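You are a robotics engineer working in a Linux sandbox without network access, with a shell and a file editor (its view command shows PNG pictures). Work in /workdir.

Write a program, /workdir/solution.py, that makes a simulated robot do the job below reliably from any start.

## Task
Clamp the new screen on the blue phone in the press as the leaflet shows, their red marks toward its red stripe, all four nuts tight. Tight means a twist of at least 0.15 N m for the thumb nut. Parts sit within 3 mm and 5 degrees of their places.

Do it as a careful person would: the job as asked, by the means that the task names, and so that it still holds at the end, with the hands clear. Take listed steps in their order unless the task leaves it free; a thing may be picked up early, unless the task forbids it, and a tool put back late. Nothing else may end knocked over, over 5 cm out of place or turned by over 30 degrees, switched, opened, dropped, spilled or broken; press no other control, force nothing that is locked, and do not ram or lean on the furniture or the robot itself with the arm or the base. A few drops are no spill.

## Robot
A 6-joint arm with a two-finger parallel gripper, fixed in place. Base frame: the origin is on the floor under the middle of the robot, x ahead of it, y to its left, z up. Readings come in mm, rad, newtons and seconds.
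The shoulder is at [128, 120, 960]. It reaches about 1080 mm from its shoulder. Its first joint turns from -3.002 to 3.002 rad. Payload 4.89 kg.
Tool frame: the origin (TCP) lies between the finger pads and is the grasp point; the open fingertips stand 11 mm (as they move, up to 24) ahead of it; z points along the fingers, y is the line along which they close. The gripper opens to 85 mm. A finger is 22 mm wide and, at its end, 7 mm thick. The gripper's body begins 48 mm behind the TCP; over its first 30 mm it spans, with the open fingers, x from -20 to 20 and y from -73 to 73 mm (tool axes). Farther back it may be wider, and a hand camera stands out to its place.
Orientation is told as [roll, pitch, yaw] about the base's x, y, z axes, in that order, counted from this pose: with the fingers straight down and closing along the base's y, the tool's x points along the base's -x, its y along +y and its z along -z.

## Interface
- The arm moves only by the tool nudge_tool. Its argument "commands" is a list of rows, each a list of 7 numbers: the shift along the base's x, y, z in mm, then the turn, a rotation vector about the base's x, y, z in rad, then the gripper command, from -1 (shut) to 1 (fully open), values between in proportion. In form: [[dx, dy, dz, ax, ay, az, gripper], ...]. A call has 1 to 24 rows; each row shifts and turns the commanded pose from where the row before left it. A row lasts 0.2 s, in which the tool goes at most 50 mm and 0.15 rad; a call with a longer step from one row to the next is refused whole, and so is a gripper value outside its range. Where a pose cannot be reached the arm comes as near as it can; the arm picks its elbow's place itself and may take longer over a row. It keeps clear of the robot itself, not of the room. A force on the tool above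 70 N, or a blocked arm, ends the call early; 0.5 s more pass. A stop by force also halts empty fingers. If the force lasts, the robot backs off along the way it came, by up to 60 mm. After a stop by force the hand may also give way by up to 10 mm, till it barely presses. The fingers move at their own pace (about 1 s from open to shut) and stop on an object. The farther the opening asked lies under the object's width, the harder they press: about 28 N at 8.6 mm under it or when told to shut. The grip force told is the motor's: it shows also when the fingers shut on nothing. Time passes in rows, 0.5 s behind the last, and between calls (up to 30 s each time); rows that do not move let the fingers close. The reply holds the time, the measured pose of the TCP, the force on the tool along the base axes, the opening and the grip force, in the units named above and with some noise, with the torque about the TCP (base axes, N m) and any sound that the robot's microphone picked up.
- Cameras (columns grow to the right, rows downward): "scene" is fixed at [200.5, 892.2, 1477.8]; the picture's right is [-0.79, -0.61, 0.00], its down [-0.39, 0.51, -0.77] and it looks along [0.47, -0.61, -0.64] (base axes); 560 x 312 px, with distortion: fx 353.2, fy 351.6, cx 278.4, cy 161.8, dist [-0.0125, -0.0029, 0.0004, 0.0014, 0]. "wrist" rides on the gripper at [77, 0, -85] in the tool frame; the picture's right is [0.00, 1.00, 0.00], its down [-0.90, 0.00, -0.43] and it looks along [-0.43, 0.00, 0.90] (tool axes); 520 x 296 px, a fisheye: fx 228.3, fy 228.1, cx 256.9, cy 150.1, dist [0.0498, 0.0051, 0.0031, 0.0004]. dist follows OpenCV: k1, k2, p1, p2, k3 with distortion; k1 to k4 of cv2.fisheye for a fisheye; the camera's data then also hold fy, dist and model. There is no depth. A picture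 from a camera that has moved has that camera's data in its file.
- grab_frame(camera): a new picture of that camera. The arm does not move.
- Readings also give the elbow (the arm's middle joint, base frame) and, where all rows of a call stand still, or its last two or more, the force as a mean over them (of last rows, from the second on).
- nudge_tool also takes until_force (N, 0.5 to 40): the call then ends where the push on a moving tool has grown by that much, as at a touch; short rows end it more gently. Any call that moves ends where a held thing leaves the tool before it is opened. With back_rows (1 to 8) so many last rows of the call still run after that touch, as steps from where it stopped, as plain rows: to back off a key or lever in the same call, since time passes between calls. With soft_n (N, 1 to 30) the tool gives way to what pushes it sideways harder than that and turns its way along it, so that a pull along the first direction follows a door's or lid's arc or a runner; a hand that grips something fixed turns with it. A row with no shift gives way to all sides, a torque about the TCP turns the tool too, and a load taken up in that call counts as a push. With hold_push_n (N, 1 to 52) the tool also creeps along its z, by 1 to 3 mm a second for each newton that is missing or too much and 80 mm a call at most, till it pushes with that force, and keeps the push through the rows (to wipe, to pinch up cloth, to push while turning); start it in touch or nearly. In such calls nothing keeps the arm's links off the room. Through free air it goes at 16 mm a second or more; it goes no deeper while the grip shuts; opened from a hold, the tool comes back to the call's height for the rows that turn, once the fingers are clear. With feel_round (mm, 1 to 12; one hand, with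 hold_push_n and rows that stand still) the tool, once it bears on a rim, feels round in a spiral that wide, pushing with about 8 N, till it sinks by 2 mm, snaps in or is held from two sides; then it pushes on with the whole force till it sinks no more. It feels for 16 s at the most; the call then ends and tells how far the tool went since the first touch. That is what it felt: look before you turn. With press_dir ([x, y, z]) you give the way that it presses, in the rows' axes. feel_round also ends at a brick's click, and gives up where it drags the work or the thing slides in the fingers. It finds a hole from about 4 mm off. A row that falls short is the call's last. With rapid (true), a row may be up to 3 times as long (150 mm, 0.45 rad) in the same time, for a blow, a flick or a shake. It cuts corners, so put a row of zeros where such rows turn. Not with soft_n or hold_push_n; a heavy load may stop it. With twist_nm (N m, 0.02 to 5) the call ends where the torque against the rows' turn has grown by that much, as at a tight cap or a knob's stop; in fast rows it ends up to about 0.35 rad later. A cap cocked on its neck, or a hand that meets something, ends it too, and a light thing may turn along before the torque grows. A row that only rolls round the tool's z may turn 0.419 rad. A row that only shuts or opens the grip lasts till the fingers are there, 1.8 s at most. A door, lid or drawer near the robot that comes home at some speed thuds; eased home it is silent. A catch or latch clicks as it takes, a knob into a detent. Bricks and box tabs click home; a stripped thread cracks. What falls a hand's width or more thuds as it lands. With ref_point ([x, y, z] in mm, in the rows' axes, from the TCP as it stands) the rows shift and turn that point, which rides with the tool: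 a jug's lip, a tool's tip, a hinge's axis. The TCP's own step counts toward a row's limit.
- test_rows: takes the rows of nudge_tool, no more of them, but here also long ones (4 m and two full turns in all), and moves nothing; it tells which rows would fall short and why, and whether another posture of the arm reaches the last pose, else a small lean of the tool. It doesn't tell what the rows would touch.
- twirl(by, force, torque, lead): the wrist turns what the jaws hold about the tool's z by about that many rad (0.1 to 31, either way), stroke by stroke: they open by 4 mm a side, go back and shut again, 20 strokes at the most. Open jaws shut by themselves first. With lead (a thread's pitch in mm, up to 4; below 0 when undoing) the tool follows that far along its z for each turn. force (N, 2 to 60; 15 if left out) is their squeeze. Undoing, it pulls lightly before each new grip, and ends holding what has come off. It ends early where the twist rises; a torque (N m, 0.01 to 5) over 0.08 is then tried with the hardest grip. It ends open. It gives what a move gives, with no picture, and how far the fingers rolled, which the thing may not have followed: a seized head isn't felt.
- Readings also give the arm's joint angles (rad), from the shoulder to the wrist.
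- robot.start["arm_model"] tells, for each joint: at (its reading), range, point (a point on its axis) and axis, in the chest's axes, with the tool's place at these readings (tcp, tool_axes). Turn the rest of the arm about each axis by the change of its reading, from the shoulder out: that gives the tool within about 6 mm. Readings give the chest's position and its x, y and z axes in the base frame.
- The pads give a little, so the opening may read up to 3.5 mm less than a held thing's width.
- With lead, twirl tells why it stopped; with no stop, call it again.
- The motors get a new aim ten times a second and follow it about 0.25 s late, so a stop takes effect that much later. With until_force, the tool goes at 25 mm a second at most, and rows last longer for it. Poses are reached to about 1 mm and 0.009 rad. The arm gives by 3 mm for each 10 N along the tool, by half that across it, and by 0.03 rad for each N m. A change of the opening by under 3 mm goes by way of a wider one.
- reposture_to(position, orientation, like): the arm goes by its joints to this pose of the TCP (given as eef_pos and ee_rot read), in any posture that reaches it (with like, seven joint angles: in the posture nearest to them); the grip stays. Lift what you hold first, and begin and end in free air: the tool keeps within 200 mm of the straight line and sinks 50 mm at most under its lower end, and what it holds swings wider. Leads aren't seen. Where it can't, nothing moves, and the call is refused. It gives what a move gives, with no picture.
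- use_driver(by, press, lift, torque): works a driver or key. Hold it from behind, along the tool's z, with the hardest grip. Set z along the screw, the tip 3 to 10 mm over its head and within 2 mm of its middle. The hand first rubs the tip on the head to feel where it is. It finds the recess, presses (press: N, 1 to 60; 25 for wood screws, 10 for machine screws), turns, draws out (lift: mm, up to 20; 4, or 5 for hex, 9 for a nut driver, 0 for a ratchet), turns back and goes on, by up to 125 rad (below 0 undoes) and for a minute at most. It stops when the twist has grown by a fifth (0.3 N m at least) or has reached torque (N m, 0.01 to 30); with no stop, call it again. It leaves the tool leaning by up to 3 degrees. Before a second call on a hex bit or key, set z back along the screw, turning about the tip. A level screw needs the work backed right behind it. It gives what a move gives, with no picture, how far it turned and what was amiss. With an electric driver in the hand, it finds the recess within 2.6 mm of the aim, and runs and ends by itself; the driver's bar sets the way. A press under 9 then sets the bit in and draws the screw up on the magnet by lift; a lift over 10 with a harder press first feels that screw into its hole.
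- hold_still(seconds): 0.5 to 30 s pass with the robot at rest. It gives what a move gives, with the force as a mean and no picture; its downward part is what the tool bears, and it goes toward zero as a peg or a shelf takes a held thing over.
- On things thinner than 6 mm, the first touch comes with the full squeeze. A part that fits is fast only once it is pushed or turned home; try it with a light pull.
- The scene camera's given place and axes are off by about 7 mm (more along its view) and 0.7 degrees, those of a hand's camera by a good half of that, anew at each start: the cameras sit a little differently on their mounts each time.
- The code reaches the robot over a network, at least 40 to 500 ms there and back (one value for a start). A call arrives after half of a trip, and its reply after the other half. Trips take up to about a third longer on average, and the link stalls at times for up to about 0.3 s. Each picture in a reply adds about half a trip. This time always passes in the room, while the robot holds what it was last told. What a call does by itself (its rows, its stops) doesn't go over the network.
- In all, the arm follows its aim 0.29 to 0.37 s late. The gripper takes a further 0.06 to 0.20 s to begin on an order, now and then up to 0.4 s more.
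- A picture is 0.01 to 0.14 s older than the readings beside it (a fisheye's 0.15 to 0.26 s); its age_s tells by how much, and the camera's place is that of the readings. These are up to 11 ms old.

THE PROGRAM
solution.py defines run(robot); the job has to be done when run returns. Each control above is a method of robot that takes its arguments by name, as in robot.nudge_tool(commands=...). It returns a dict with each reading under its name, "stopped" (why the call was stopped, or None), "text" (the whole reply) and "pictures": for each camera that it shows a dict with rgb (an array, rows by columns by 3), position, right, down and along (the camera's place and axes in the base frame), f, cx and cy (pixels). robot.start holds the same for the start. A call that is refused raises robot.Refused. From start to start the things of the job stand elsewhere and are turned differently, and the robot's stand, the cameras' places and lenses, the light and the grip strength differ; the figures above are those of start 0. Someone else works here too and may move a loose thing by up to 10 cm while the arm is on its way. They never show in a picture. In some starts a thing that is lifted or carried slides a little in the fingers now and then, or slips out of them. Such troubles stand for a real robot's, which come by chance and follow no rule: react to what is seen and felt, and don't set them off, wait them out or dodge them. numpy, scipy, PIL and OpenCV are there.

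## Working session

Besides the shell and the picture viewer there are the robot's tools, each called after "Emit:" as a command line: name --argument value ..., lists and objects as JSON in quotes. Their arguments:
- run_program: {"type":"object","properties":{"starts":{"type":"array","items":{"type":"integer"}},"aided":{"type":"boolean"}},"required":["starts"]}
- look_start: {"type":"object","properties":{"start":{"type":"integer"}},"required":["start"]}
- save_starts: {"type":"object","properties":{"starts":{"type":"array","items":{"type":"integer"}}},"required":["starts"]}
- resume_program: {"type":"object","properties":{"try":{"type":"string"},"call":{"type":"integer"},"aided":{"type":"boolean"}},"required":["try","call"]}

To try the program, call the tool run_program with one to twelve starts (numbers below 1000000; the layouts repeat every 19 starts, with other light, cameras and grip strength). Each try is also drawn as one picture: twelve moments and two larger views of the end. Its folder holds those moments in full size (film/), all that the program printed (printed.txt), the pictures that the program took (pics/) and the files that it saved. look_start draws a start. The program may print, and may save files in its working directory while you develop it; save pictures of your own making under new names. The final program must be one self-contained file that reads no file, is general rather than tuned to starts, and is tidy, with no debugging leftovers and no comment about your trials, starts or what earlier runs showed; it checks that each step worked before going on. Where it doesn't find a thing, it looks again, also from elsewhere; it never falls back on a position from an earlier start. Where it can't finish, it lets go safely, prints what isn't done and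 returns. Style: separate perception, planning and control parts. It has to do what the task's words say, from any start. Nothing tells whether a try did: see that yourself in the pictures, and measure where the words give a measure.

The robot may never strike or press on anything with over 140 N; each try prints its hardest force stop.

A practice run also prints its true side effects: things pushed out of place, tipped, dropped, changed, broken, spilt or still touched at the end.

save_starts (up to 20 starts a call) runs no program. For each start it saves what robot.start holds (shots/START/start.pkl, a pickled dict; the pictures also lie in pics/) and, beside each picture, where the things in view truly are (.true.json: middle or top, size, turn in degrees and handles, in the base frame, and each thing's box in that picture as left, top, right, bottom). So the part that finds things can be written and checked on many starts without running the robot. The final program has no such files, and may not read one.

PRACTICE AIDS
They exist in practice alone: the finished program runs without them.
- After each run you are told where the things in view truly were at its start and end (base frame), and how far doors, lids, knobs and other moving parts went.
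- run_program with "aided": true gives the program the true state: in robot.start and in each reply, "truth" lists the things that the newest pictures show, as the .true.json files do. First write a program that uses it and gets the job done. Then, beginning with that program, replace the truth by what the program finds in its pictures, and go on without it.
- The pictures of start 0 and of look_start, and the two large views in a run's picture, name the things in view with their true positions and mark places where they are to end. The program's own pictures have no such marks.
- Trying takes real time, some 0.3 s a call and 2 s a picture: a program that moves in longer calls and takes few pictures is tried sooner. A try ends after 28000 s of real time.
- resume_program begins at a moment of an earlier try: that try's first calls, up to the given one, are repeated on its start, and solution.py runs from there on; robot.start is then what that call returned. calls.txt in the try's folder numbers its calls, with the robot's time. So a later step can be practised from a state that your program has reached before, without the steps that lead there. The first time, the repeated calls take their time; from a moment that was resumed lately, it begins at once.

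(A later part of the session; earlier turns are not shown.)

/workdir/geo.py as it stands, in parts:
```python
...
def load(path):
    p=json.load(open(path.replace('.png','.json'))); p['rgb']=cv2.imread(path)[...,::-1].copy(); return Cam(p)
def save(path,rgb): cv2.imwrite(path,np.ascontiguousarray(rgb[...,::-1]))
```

View /workdir/v/a.png

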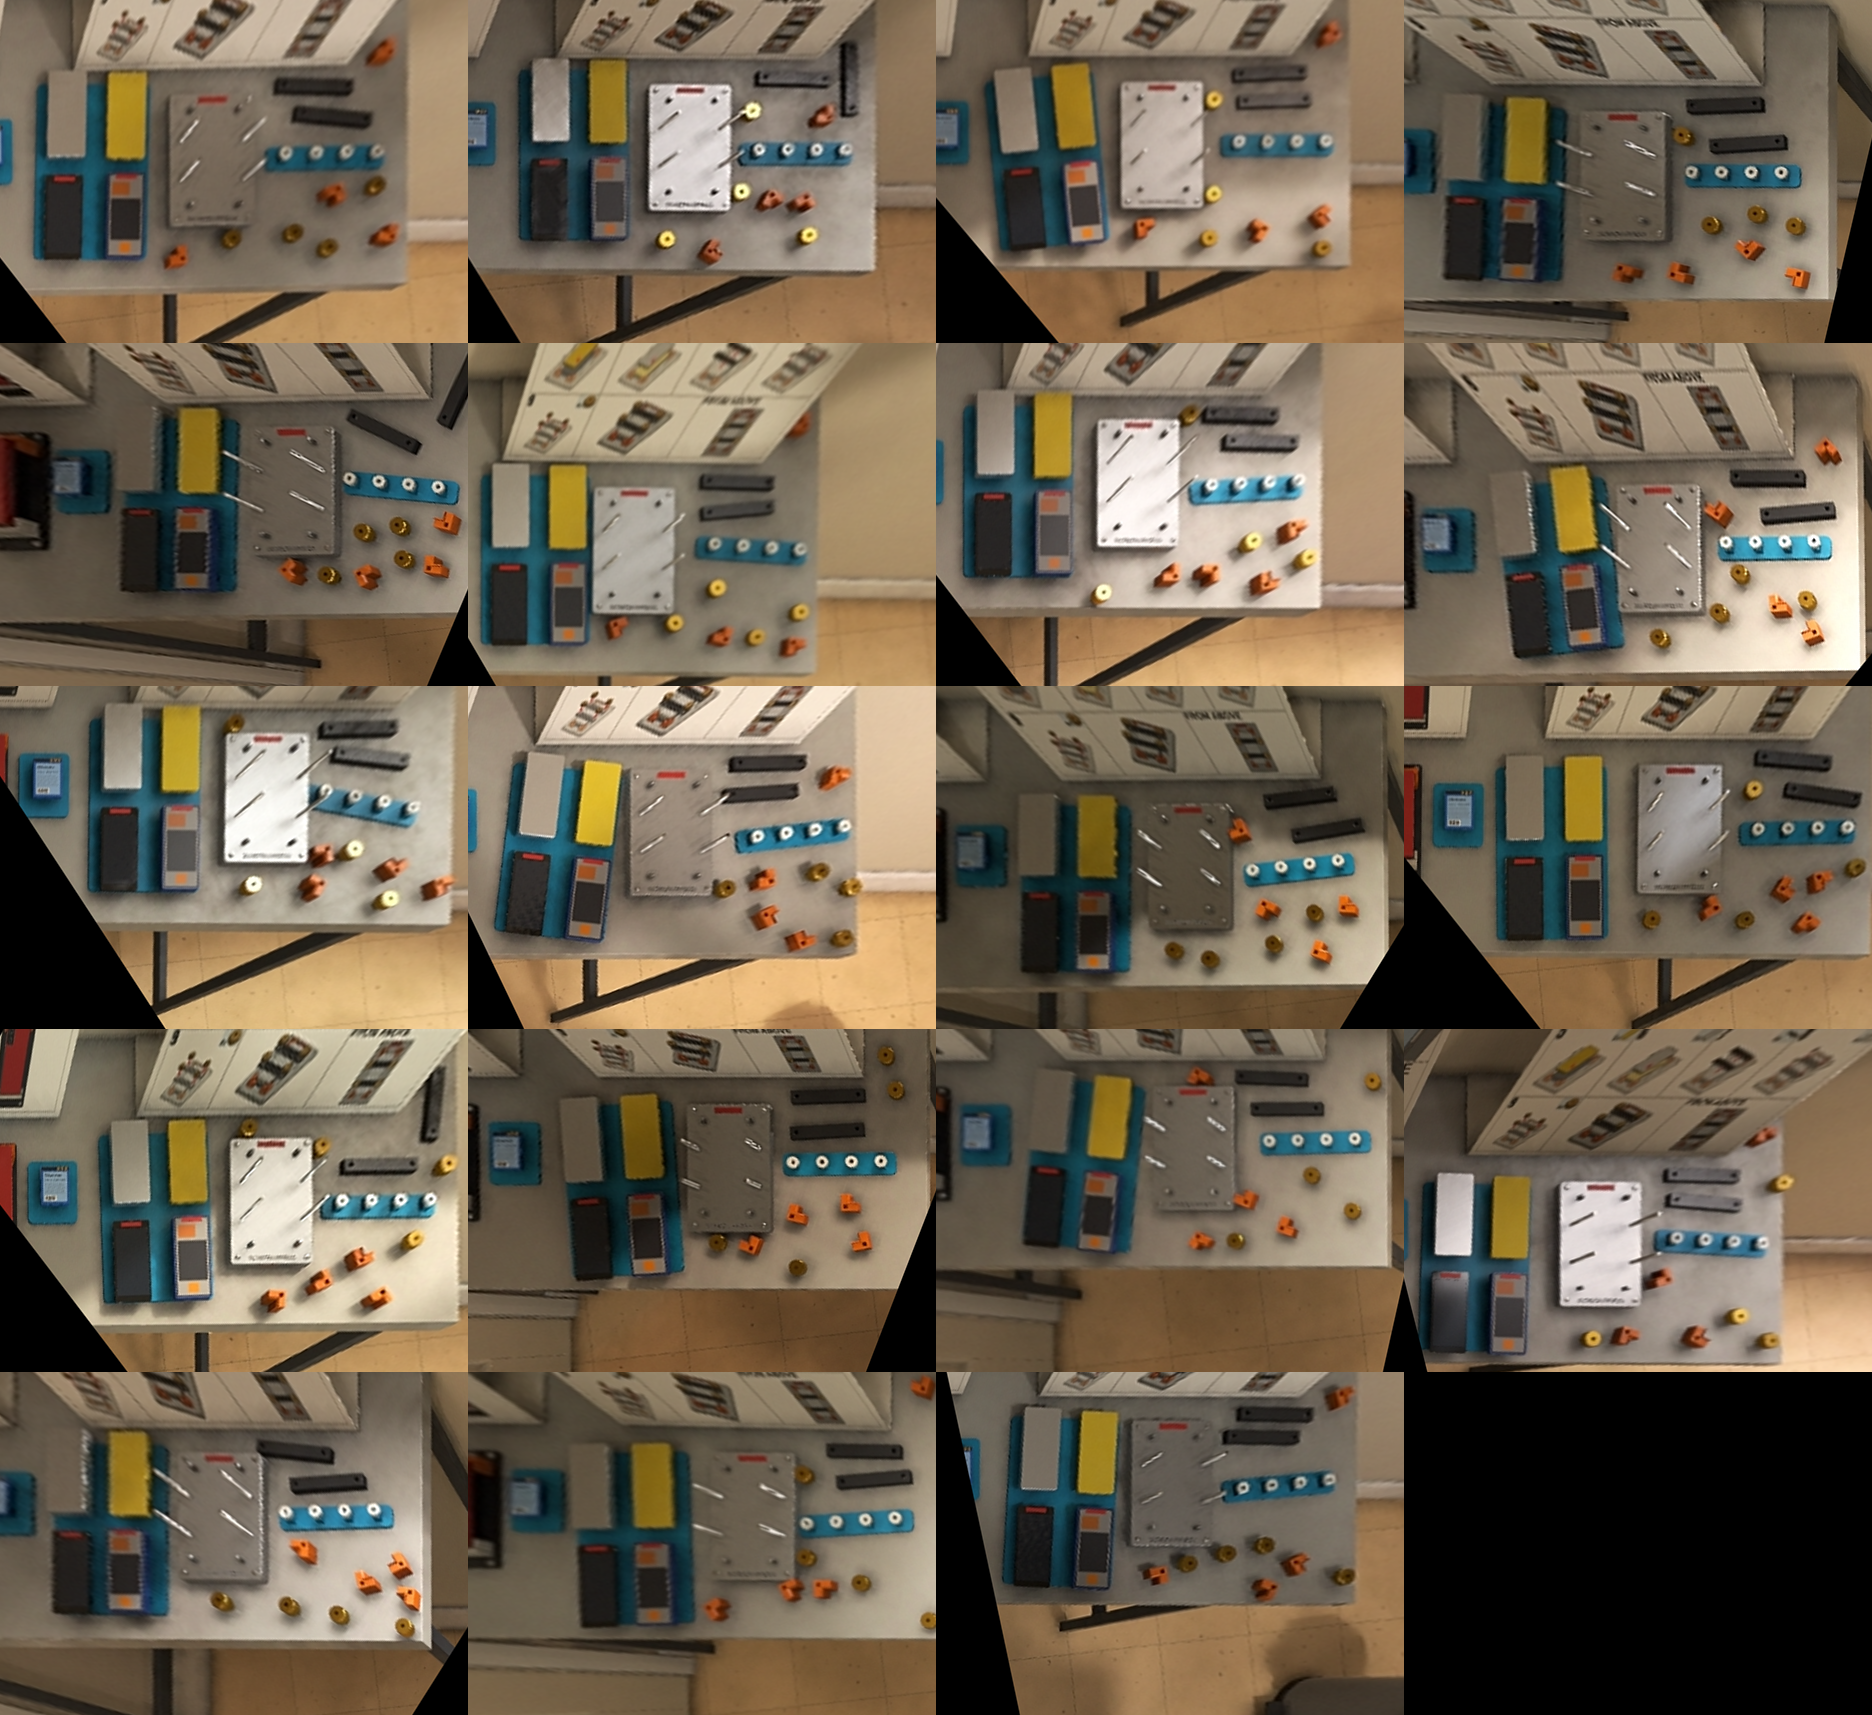

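```bash
cd /workdir; cat > devlib.py <<'E'
import numpy as np, cv2
from scipy.spatial.transform import Rotation as Rot
class Arm:
    def __init__(s,robot):
        s.r=robot; s.last=robot.start; s.g=1.0
    @property
    def pos(s): return np.array(s.last['eef_pos'],float)
    @property
    def rot(s): return Rot.from_euler('xyz',s.last['ee_rot'])
    def call(s,rows,**k):
        s.last=s.r.nudge_tool(commands=[[float(x) for x in r] for r in rows],**k); return s.last
    def go(s,p,rot=None,step=45,g=None,**k):
        if g is not None: s.g=g
        rot=s.rot if rot is None else rot
        d=np.asarray(p,float)-s.pos; a=(rot*s.rot.inv()).as_rotvec()
        n=max(1,int(np.ceil(max(np.linalg.norm(d)/step,np.linalg.norm(a)/0.14))))
        rows=[[*(d/n),*(a/n),s.g]]*n
        while rows:
            s.call(rows[:24],**k); rows=rows[24:]
            if s.last['stopped']: break
        s.log('go %s'%np.round(p,1))
        return s.last
    def log(s,m=''):
        l=s.last; print(m,'t',l['t'],l['eef_pos'],l['ee_rot'],'F',l['ft_force'],l['ft_torque'],'gap',l['finger_gap'],l['finger_force'],l['stopped'],list(l.get('pictures',{})))
    def look(s,c='wrist'):
        s.r.hold_still(seconds=0.5)
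        s.last=s.r.grab_frame(camera=c); return s.last['pictures'][c]
def RY(d): return Rot.from_euler('y',d,degrees=True)
def RZ(d): return Rot.from_euler('z',d,degrees=True)
E
cat devlib.py > solution.py; cat >> solution.py <<'E'
def run(robot):
    a=Arm(robot)
    a.go([700,200,1050],RZ(0)); print(a.last['text']); a.look(); print(a.last['text']); print(a.last.keys())
    a.go([760,380,950]); a.look()
    a.go([780,380,980],RY(-45)); a.look()
    for z in (980,895,815):
        for y in ((550,440,330,220) if z!=895 else (220,330,440,550)):
            x=901+(z-740)*0.348-55
            if z==815: x,z2=901+(860-740)*0.348-62,860
            else: z2=z
            a.go([x,y,z2],RY(-45) if z!=815 else RY(-25)); a.look()
    a.go([750,380,900],RZ(0))
    for p in ([760,380,850],[680,380,850],[640,460,810],[670,221,800],[610,282,800],[730,250,800],[790,217,800],[640,542,830],[640,634,830],[790,590,850]):
        a.go(p); a.look()
E
```

```text
(no output)
```

Emit:
run_program --starts '[0]' --aided true

```text
start 0: the program crashed; ended at 5 s after 3 calls; force stops 0; side effects: none; picture: runs/003_start0/film.png
truly, at the start (base frame, mm): blue phone middle [630.0, 542.0, 756.0], turned -91.0 degrees; new screen middle [633.0, 634.0, 753.0], turned -91.0 degrees; yellow rubber pad middle [784.0, 538.0, 754.0], turned -91.0 degrees; pressure plate middle [786.0, 630.0, 756.0], turned -91.0 degrees; clamp bar middle [784.0, 217.0, 744.0], turned -97.0 degrees; clamp bar middle [831.0, 245.0, 744.0], turned -93.0 degrees; corner stop middle [571.0, 460.0, 749.0], turned 6.0 degrees; nylon washer middle [723.0, 296.0, 754.0], turned -90.0 degrees; corner stop middle [878.0, 147.0, 749.0], turned 0.0 degrees; nylon washer middle [723.0, 250.0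, 754.0], turned -90.0 degrees; corner stop middle [660.0, 221.0, 749.0], turned 105.0 degrees; nylon washer middle [723.0, 204.0, 754.0], turned -90.0 degrees; corner stop middle [600.0, 141.0, 749.0], turned -10.0 degrees; nylon washer middle [723.0, 158.0, 754.0], turned -90.0 degrees; thumb nut middle [603.0, 282.0, 748.0], turned -27.0 degrees; thumb nut middle [595.0, 375.0, 748.0], turned -81.0 degrees
truly, at the end (base frame, mm): blue phone middle [630.0, 542.0, 756.0], turned -91.0 degrees; new screen middle [633.0, 634.0, 753.0], turned -91.0 degrees; yellow rubber pad middle [784.0, 538.0, 754.0], turned -91.0 degrees; pressure plate middle [786.0, 630.0, 756.0], turned -91.0 degrees; clamp bar middle [784.0, 217.0, 744.0], turned -97.0 degrees; clamp bar middle [831.0, 245.0, 744.0], turned -93.0 degrees; corner stop middle [571.0, 460.0, 749.0], turned 6.0 degrees; nylon washer middle [723.0, 296.0, 754.0], turned -90.0 degrees; corner stop middle [878.0, 147.0, 749.0], turned 0.0 degrees; nylon washer middle [723.0, 250.0, 754.0], turned -90.0 degrees; corner stop middle [660.0, 221.0, 749.0], turned 105.0 degrees; nylon washer middle [723.0, 204.0, 754.0], turned -90.0 degrees; corner stop middle [600.0, 141.0, 749.0], turned -10.0 degrees; nylon washer middle [723.0, 158.0, 754.0], turned -90.0 degrees; thumb nut middle [603.0, 282.0, 748.0], turned -27.0 degrees; thumb nut middle [595.0, 375.0, 748.0], turned -81.0 degrees
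go [ 700  200 1050] t 3.5 [701.7, 200.7, 1051.8] [0.0, 0.0, 0.0] F [-0.1, 0.0, -0.5] [0.01, 0.01, 0.03] gap 84.9 0.1 None []
t: 3.5
eef_pos: [701.7, 200.7, 1051.8]
ee_rot: [0.0, 0.0, 0.0]
ft_force: [-0.1, 0.0, -0.5]
ft_torque: [0.01, 0.01, 0.03]
finger_gap: 84.9
finger_force: 0.1
joint angles: [0.103, 0.414, 0.0, 1.299, 1.712, 1.571, 0.103]
elbow: [228.1, 24.3, 1348.1]
joints allow a turn about the tool's z of: [2.967, -3.142]
chest position: [0.0, 0.0, 960.0]
chest axes: [[1.0, 0.0, 0.0], [0.0, 1.0, 0.0], [0.0, 0.0, 1.0]]
taken
dict_keys(['stopped', 'text', 'taken', 'truth', 'pictures'])
Traceback (most recent call last):
  File "solution.py", line 33, in run
    a.go([760,380,950]); a.look()
    ~~~~^^^^^^^^^^^^^^^
  File "solution.py", line 14, in go
    rot=s.rot if rot is None else rot
        ^^^^^
  File "solution.py", line 9, in rot
    def rot(s): return Rot.from_euler('xyz',s.last['ee_rot'])
                                            ~~~~~~^^^^^^^^^^
KeyError: 'ee_rot'
```

```bash
cd /workdir; python3 - <<'E'
for f in ('devlib.py','solution.py'):
    s=open(f).read()
    s=s.replace("""        s.r.hold_still(seconds=0.5)
        s.last=s.r.grab_frame(camera=c); return s.last['pictures'][c]""","""        s.last=s.r.hold_still(seconds=0.5); s.log('   still')
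        s.shot=s.r.grab_frame(camera=c); return s.shot['pictures'][c]""")
    s=s.replace("print(a.last.keys())","print(a.last.keys()); print(a.shot['truth'])")
    open(f,'w').write(s)
E
```

```text
(no output)
```

Emit:
run_program --starts '[0]' --aided true

```text
start 0: the program ran to its end; ended at 72 s after 76 calls; force stops 0; side effects: none; picture: runs/004_start0/film.png
truly, at the start (base frame, mm): blue phone middle [630.0, 542.0, 756.0], turned -91.0 degrees; new screen middle [633.0, 634.0, 753.0], turned -91.0 degrees; yellow rubber pad middle [784.0, 538.0, 754.0], turned -91.0 degrees; pressure plate middle [786.0, 630.0, 756.0], turned -91.0 degrees; clamp bar middle [784.0, 217.0, 744.0], turned -97.0 degrees; clamp bar middle [831.0, 245.0, 744.0], turned -93.0 degrees; corner stop middle [571.0, 460.0, 749.0], turned 6.0 degrees; nylon washer middle [723.0, 296.0, 754.0], turned -90.0 degrees; corner stop middle [878.0, 147.0, 749.0], turned 0.0 degrees; nylon washer middle [723.0, 250.0, 754.0], turned -90.0 degrees; corner stop middle [660.0, 221.0, 749.0], turned 105.0 degrees; nylon washer middle [723.0, 204.0, 754.0], turned -90.0 degrees; corner stop middle [600.0, 141.0, 749.0], turned -10.0 degrees; nylon washer middle [723.0, 158.0, 754.0], turned -90.0 degrees; thumb nut middle [603.0, 282.0, 748.0], turned -27.0 degrees; thumb nut middle [595.0, 375.0, 748.0], turned -81.0 degrees
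truly, at the end (base frame, mm): blue phone middle [630.0, 542.0, 756.0], turned -91.0 degrees; new screen middle [633.0, 634.0, 753.0], turned -91.0 degrees; yellow rubber pad middle [784.0, 538.0, 754.0], turned -91.0 degrees; pressure plate middle [786.0, 630.0, 756.0], turned -91.0 degrees; clamp bar middle [784.0, 217.0, 744.0], turned -97.0 degrees; clamp bar middle [831.0, 245.0, 744.0], turned -93.0 degrees; corner stop middle [571.0, 460.0, 749.0], turned 6.0 degrees; nylon washer middle [723.0, 296.0, 754.0], turned -90.0 degrees; corner stop middle [878.0, 147.0, 749.0], turned 0.0 degrees; nylon washer middle [723.0, 250.0, 754.0], turned -90.0 degrees; corner stop middle [660.0, 221.0, 749.0], turned 105.0 degrees; corner stop middle [600.0, 141.0, 749.0], turned -10.0 degrees; thumb nut middle [603.0, 282.0, 748.0], turned -27.0 degrees; thumb nut middle [595.0, 375.0, 748.0], turned -81.0 degrees; thumb nut middle [579.0, 229.0, 748.0], turned 159.0 degrees; thumb nut middle [673.0, 156.0, 748.0], turned -82.0 degrees
, 0.5] [-0.01, 0.01, 0.0] gap 85.0 0.1 None []
go [760 380 850] t 46.6 [760.3, 380.5, 849.4] [0.002, 0.002, -0.002] F [-0.1, -0.2, -0.1] [-0.04, -0.02, -0.01] gap 85.0 0.1 None []
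   still t 47.6 [760.2, 380.5, 849.3] [0.002, 0.0, -0.002] F [0.3, -0.5, -0.1] [0.01, -0.02, 0.03] gap 85.0 0.1 None []
go [680 380 850] t 48.9 [680.6, 378.9, 849.7] [0.002, -0.003, -0.002] F [-1.0, -0.8, 0.7] [0.0, -0.01, 0.01] gap 85.0 0.0 None []
   still t 49.9 [680.7, 379.0, 849.7] [0.002, 0.0, 0.0] F [-0.1, 0.8, 0.2] [-0.02, 0.0, 0.01] gap 85.0 0.0 None []
go [640 460 810] t 51.3 [639.5, 460.0, 810.2] [0.0, 0.0, -0.001] F [-0.4, 0.6, 0.5] [0.02, 0.04, 0.01] gap 85.0 0.0 None []
   still t 52.4 [639.3, 459.8, 810.5] [0.002, 0.0, 0.0] F [-1.0, -0.2, 0.4] [0.01, 0.0, 0.03] gap 85.0 0.0 None []
go [670 221 800] t 54.4 [670.1, 219.8, 802.2] [0.003, 0.0, 0.0] F [0.0, 0.0, 0.7] [0.02, -0.01, 0.02] gap 85.0 0.1 None []
   still t 55.5 [669.9, 219.8, 802.2] [0.002, 0.0, -0.001] F [0.0, -0.4, -0.6] [-0.04, -0.01, -0.01] gap 85.0 0.1 None []
go [610 282 800] t 56.7 [609.7, 283.6, 799.8] [0.0, -0.002, -0.001] F [0.1, 0.2, -0.4] [-0.04, -0.02, -0.01] gap 85.0 0.0 None []
   still t 57.8 [609.9, 283.4, 799.8] [0.002, 0.0, -0.001] F [0.4, -0.2, -0.5] [-0.02, 0.01, 0.0] gap 85.0 0.1 None []
go [730 250 800] t 59.2 [730.4, 252.0, 799.4] [0.002, 0.003, -0.002] F [0.0, -0.5, 0.1] [0.0, 0.0, -0.03] gap 85.0 0.1 None []
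   still t 60.2 [730.7, 251.6, 799.3] [0.002, 0.0, -0.002] F [-0.2, 0.0, 0.5] [-0.01, -0.01, -0.03] gap 85.0 0.1 None []
go [790 217 800] t 61.5 [788.7, 216.3, 798.5] [0.002, 0.002, 0.0] F [-0.2, 0.6, 0.8] [-0.01, 0.02, 0.04] gap 85.0 0.1 None []
   still t 62.5 [788.6, 216.4, 798.5] [0.002, 0.0, -0.002] F [0.3, 0.3, 0.2] [-0.01, 0.02, 0.03] gap 85.0 0.0 None []
go [640 542 830] t 65.1 [639.6, 542.0, 830.8] [0.0, 0.0, 0.0] F [0.2, 0.4, -0.5] [-0.02, -0.02, 0.01] gap 85.0 0.1 None []
   still t 66.2 [639.8, 541.7, 830.9] [0.002, 0.0, -0.002] F [0.7, -0.1, 0.0] [0.01, 0.05, -0.01] gap 85.0 0.0 None []
go [640 634 830] t 67.6 [639.1, 634.1, 830.2] [-0.001, 0.0, 0.0] F [0.0, 0.7, 0.4] [-0.02, -0.02, -0.01] gap 85.0 0.1 None []
   still t 68.6 [639.2, 634.1, 830.3] [0.002, 0.0, 0.0] F [-0.8, 0.6, -0.3] [0.03, 0.0, 0.02] gap 85.0 0.0 None []
go [790 590 850] t 70.5 [753.5, 600.6, 844.8] [0.004, -0.002, -0.002] F [-0.2, -0.5, 0.9] [-0.04, -0.04, -0.02] gap 85.0 0.0 None []
   still t 71.6 [753.4, 600.6, 844.4] [0.002, 0.0, 0.0] F [0.5, 0.3, 0.4] [0.01, 0.01, 0.03] gap 85.0 0.0 None []
```

```bash
cd /workdir; cut -c1-260 runs/004_start0/printed.txt | head -60; ls runs/004_start0 runs/004_start0/pics; cat runs/004_start0/calls.txt | head -8| cut -c1-300
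```

```text
go [ 700  200 1050] t 3.5 [702.2, 200.0, 1051.8] [0.0, 0.0, 0.0] F [-0.1, 0.0, -0.5] [0.01, 0.01, 0.03] gap 84.9 0.1 None []
t: 3.5
eef_pos: [702.2, 200.0, 1051.8]
ee_rot: [0.0, 0.0, 0.0]
ft_force: [-0.1, 0.0, -0.5]
ft_torque: [0.01, 0.01, 0.03]
finger_gap: 84.9
finger_force: 0.1
joint angles: [0.101, 0.414, 0.0, 1.299, 1.712, 1.571, 0.101]
elbow: [228.1, 24.3, 1348.1]
joints allow a turn about the tool's z of: [2.967, -3.142]
chest position: [0.0, 0.0, 960.0]
chest axes: [[1.0, 0.0, 0.0], [0.0, 1.0, 0.0], [0.0, 0.0, 1.0]]
   still t 4.5 [702.2, 199.9, 1051.8] [0.0, 0.0, 0.0] F [-0.4, 0.2, 0.9] [0.0, -0.02, 0.0] gap 84.9 0.1 None []
t: 4.5
eef_pos: [702.2, 199.9, 1051.8]
ee_rot: [0.0, 0.0, 0.0]
ft_force: [-0.4, 0.2, 0.9]
mean force: [-0.09, 0.11, 0.09]
ft_torque: [0.0, -0.02, 0.0]
finger_gap: 84.9
finger_force: 0.1
joint angles: [0.101, 0.414, 0.0, 1.299, 1.712, 1.571, 0.101]
elbow: [228.1, 24.3, 1348.1]
chest position: [0.0, 0.0, 960.0]
chest axes: [[1.0, 0.0, 0.0], [0.0, 1.0, 0.0], [0.0, 0.0, 1.0]]
dict_keys(['stopped', 'text', 't', 'eef_pos', 'ee_rot', 'ft_force', 'mean force', 'ft_torque', 'finger_gap', 'finger_force', 'joint angles', 'elbow', 'chest position', 'chest axes', 'truth', 'pictures'])
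[{'name': 'blue phone', 'centre': [630.0, 542.0, 756.0], 'size': [58.0, 130.0, 8.0], 'yaw': -91.0, 'tilt': 0, 'foot_top_z': [752.0, 760.0]}, {'name': 'new screen', 'centre': [633.0, 634.0, 753.0], 'size': [58.0, 130.0, 2.0], 'yaw': -91.0, 'tilt': 0, 'foot_top_
go [760 380 950] t 6.4 [757.9, 378.1, 946.9] [-0.003, 0.002, 0.0] F [0.1, 1.1, -0.6] [-0.04, -0.01, 0.05] gap 84.9 0.0 None []
   still t 7.4 [757.8, 378.1, 946.8] [0.0, 0.0, 0.0] F [-1.0, -0.5, -0.3] [0.0, 0.0, -0.01] gap 84.9 0.1 None []
go [780 380 980] t 10.4 [780.1, 381.0, 980.3] [0.005, -0.786, 0.0] F [-0.1, 0.3, 0.8] [-0.02, 0.0, 0.04] gap 84.9 0.1 None []
   still t 11.4 [780.1, 381.0, 980.3] [0.005, -0.786, 0.0] F [0.2, -0.8, 0.9] [0.0, -0.02, 0.0] gap 84.9 0.1 None []
go [929.5 550.  980. ] t 13.5 [926.5, 549.8, 981.9] [-0.004, -0.784, -0.004] F [-0.7, -0.1, 0.4] [0.02, -0.02, 0.03] gap 84.9 0.0 None []
   still t 14.6 [926.8, 550.2, 981.6] [0.0, -0.785, -0.002] F [-0.7, 0.5, -0.4] [0.0, -0.01, 0.07] gap 84.9 0.2 None []
go [929.5 440.  980. ] t 16.1 [930.7, 439.9, 980.0] [-0.004, -0.787, 0.004] F [-1.6, 0.5, 0.0] [0.03, -0.02, 0.01] gap 84.9 0.6 None []
   still t 17.1 [930.7, 439.8, 980.0] [-0.005, -0.785, 0.003] F [-1.0, -1.1, 0.3] [0.02, 0.0, 0.03] gap 84.9 0.1 None []
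go [929.5 330.  980. ] t 18.6 [931.9, 331.7, 980.3] [-0.003, -0.785, 0.003] F [-0.9, 1.5, 0.6] [0.0, 0.01, 0.04] gap 84.9 0.4 None []
   still t 19.6 [931.7, 331.6, 980.3] [-0.005, -0.784, 0.005] F [-0.1, 0.1, 0.2] [-0.01, -0.01, 0.03] gap 84.9 0.1 None []
go [929.5 220.  980. ] t 21.0 [929.1, 219.9, 977.7] [0.014, -0.789, -0.007] F [-0.6, 0.5, -0.4] [0.02, 0.02, 0.06] gap 84.9 1.1 None []
   still t 22.1 [928.9, 219.9, 977.9] [0.01, -0.789, -0.007] F [-0.4, -0.3, -0.5] [0.01, 0.01, 0.03] gap 84.9 0.2 None []
go [899.9 220.  895. ] t 23.3 [900.1, 221.3, 897.6] [0.012, -0.789, -0.002] F [-4.3, -0.7, 4.9] [0.23, -0.15, 0.19] gap 86.1 1.3 None []
   still t 24.4 [899.7, 221.5, 896.0] [0.002, -0.791, 0.002] F [-2.8, -0.2, 2.5] [0.14, -0.07, 0.11] gap 86.1 1.3 None []
go [899.9 330.  895. ] t 25.8 [900.6, 327.1, 894.6] [-0.007, -0.782, -0.005] F [-1.9, -2.6, 3.2] [-0.02, 0.0, 0.05] gap 86.2 2.2 None []
   still t 26.8 [900.6, 327.3, 894.3] [-0.005, -0.782, -0.005] F [-3.5, -1.4, 1.5] [0.04, -0.03, 0.05] gap 85.8 1.8 None []
go [899.9 440.  895. ] t 28.3 [899.5, 440.3, 894.5] [-0.007, -0.782, 0.004] F [-0.9, -1.1, 0.3] [-0.02, 0.0, 0.02] gap 85.5 1.1 None []
   still t 29.3 [899.7, 440.5, 894.7] [-0.005, -0.782, 0.004] F [-0.7, 0.2, 0.1] [0.0, 0.0, -0.01] gap 85.0 0.5 None []
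go [899.9 550.  895. ] t 30.8 [899.7, 548.9, 895.8] [0.003, -0.783, -0.002] F [-1.4, -0.5, 0.1] [-0.03, 0.02, -0.06] gap 85.0 0.2 None []
   still t 31.8 [899.9, 549.0, 896.0] [0.005, -0.785, -0.003] F [-2.3, 0.9, 0.7] [0.02, -0.03, -0.1] gap 85.0 0.2 None []
go [880.8 550.  860. ] t 33.2 [879.9, 550.7, 858.3] [0.003, -0.44, -0.005] F [0.7, -0.1, 0.5] [0.03, 0.02, 0.0] gap 85.0 0.1 None []
   still t 34.3 [880.0, 550.6, 858.6] [0.005, -0.438, -0.005] F [0.4, 0.0, -0.2] [-0.01, 0.02, -0.04] gap 85.0 0.1 None []
go [880.8 440.  860. ] t 35.7 [881.5, 440.6, 861.1] [0.002, -0.433, 0.007] F [0.2, 0.1, 0.3] [0.04, -0.02, -0.02] gap 85.0 0.0 None []
   still t 36.8 [881.6, 440.6, 861.2] [-0.001, -0.431, 0.007] F [0.2, -0.3, 0.2] [0.02, -0.03, 0.03] gap 85.0 0.0 None []
go [880.8 330.  860. ] t 38.2 [880.5, 331.8, 859.5] [-0.005, -0.442, 0.001] F [0.3, -1.1, -0.7] [-0.03, 0.01, 0.02] gap 85.0 0.1 None []
   still t 39.3 [880.4, 332.0, 859.4] [-0.005, -0.442, 0.001] F [0.2, 0.1, 0.3] [0.0, -0.01, 0.03] gap 85.0 0.1 None []
go [880.8 220.  860. ] t 41.6 [880.3, 219.5, 860.0] [0.0, -0.436, 0.0] F [0.4, 0.4, 1.1] [-0.01, 0.01, 0.0] gap 85.0 0.1 None []
   still t 42.7 [880.3, 219.6, 860.0] [0.0, -0.436, 0.0] F [0.3, 0.9, 1.1] [-0.02, 0.02, 0.03] gap 85.0 0.0 None []
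go [750 380 900] t 45.5 [751.1, 378.0, 900.3] [0.002, 0.0, -0.002] F [0.4, -0.5, 0.5] [-0.01, 0.01, 0.0] gap 85.0 0.1 None []
go [760 380 850] t 46.6 [760.3, 380.5, 849.4] [0.002, 0.002, -0.002] F [-0.1, -0.2, -0.1] [-0.04, -0.02, -0.01] gap 85.0 0.1 None []
   still t 47.6 [760.2, 380.5, 849.3] [0.002, 0.0, -0.002] F [0.3, -0.5, -0.1] [0.01, -0.02, 0.03] gap 85.0 0.1 None []
go [680 380 850] t 48.9 [680.6, 378.9, 849.7] [0.002, -0.003, -0.002] F [-1.0, -0.8, 0.7] [0.0, -0.01, 0.01] gap 85.0 0.0 None []
runs/004_start0:
calls.txt
film
film.png
pics
printed.txt
solution.py

runs/004_start0/pics:
000_scene.json
000_scene.png
000_wrist.json
000_wrist.png
003_wrist.json
003_wrist.png
007_wrist.json
007_wrist.png
011_wrist.json
011_wrist.png
014_wrist.json
014_wrist.png
018_wrist.json
018_wrist.png
021_wrist.json
021_wrist.png
024_wrist.json
024_wrist.png
028_wrist.json
028_wrist.png
031_wrist.json
031_wrist.png
035_wrist.json
035_wrist.png
038_wrist.json
038_wrist.png
041_wrist.json
041_wrist.png
045_wrist.json
045_wrist.png
048_wrist.json
048_wrist.png
052_wrist.json
052_wrist.png
057_wrist.json
057_wrist.png
060_wrist.json
060_wrist.png
063_wrist.json
063_wrist.png
067_wrist.json
067_wrist.png
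070_wrist.json
070_wrist.png
074_wrist.json
074_wrist.png
077_wrist.json
077_wrist.png
081_wrist.json
081_wrist.png
084_wrist.json
084_wrist.png
088_wrist.json
088_wrist.png
1 3.5 s nudge_tool
2 4.5 s hold_still
3 4.6 s grab_frame
4 6.4 s nudge_tool
5 7.4 s hold_still
6 7.5 s grab_frame
7 10.4 s nudge_tool
8 11.4 s hold_still
```

View /workdir/runs/004_start0/film.png

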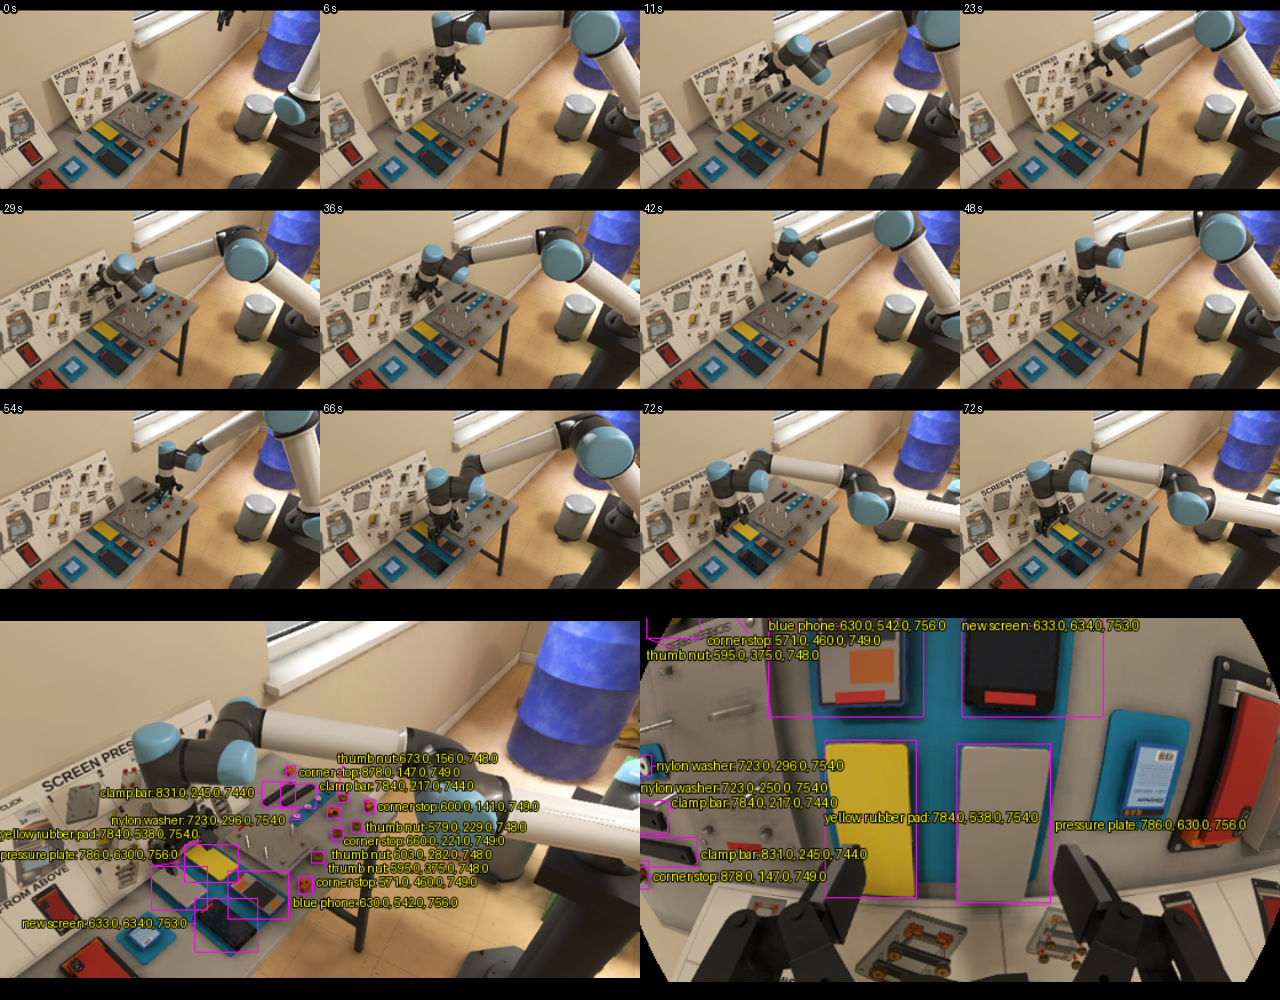

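```bash
cd /workdir; python3 -c "
from geo import *
import glob
fs=sorted(glob.glob('runs/004_start0/pics/*wrist.png'))
print(len(fs))
cs=[load(f) for f in fs]
def mont(idx,name,n=2,k=1.8):
    ims=[cv2.resize(cs[i].rgb[::-1,::-1],None,fx=k,fy=k,interpolation=cv2.INTER_CUBIC) for i in idx]
    while len(ims)%n: ims.append(ims[0]*0)
    save(name,np.vstack([np.hstack(ims[i:i+n]) for i in range(0,len(ims),n)]))
mont([3,4,5,6,7,2],'v/a.png')
mont([11,10,9,8,12,13,14,15],'v/b.png')
mont(range(16,26),'v/c.png')
"
```

```text
26
```

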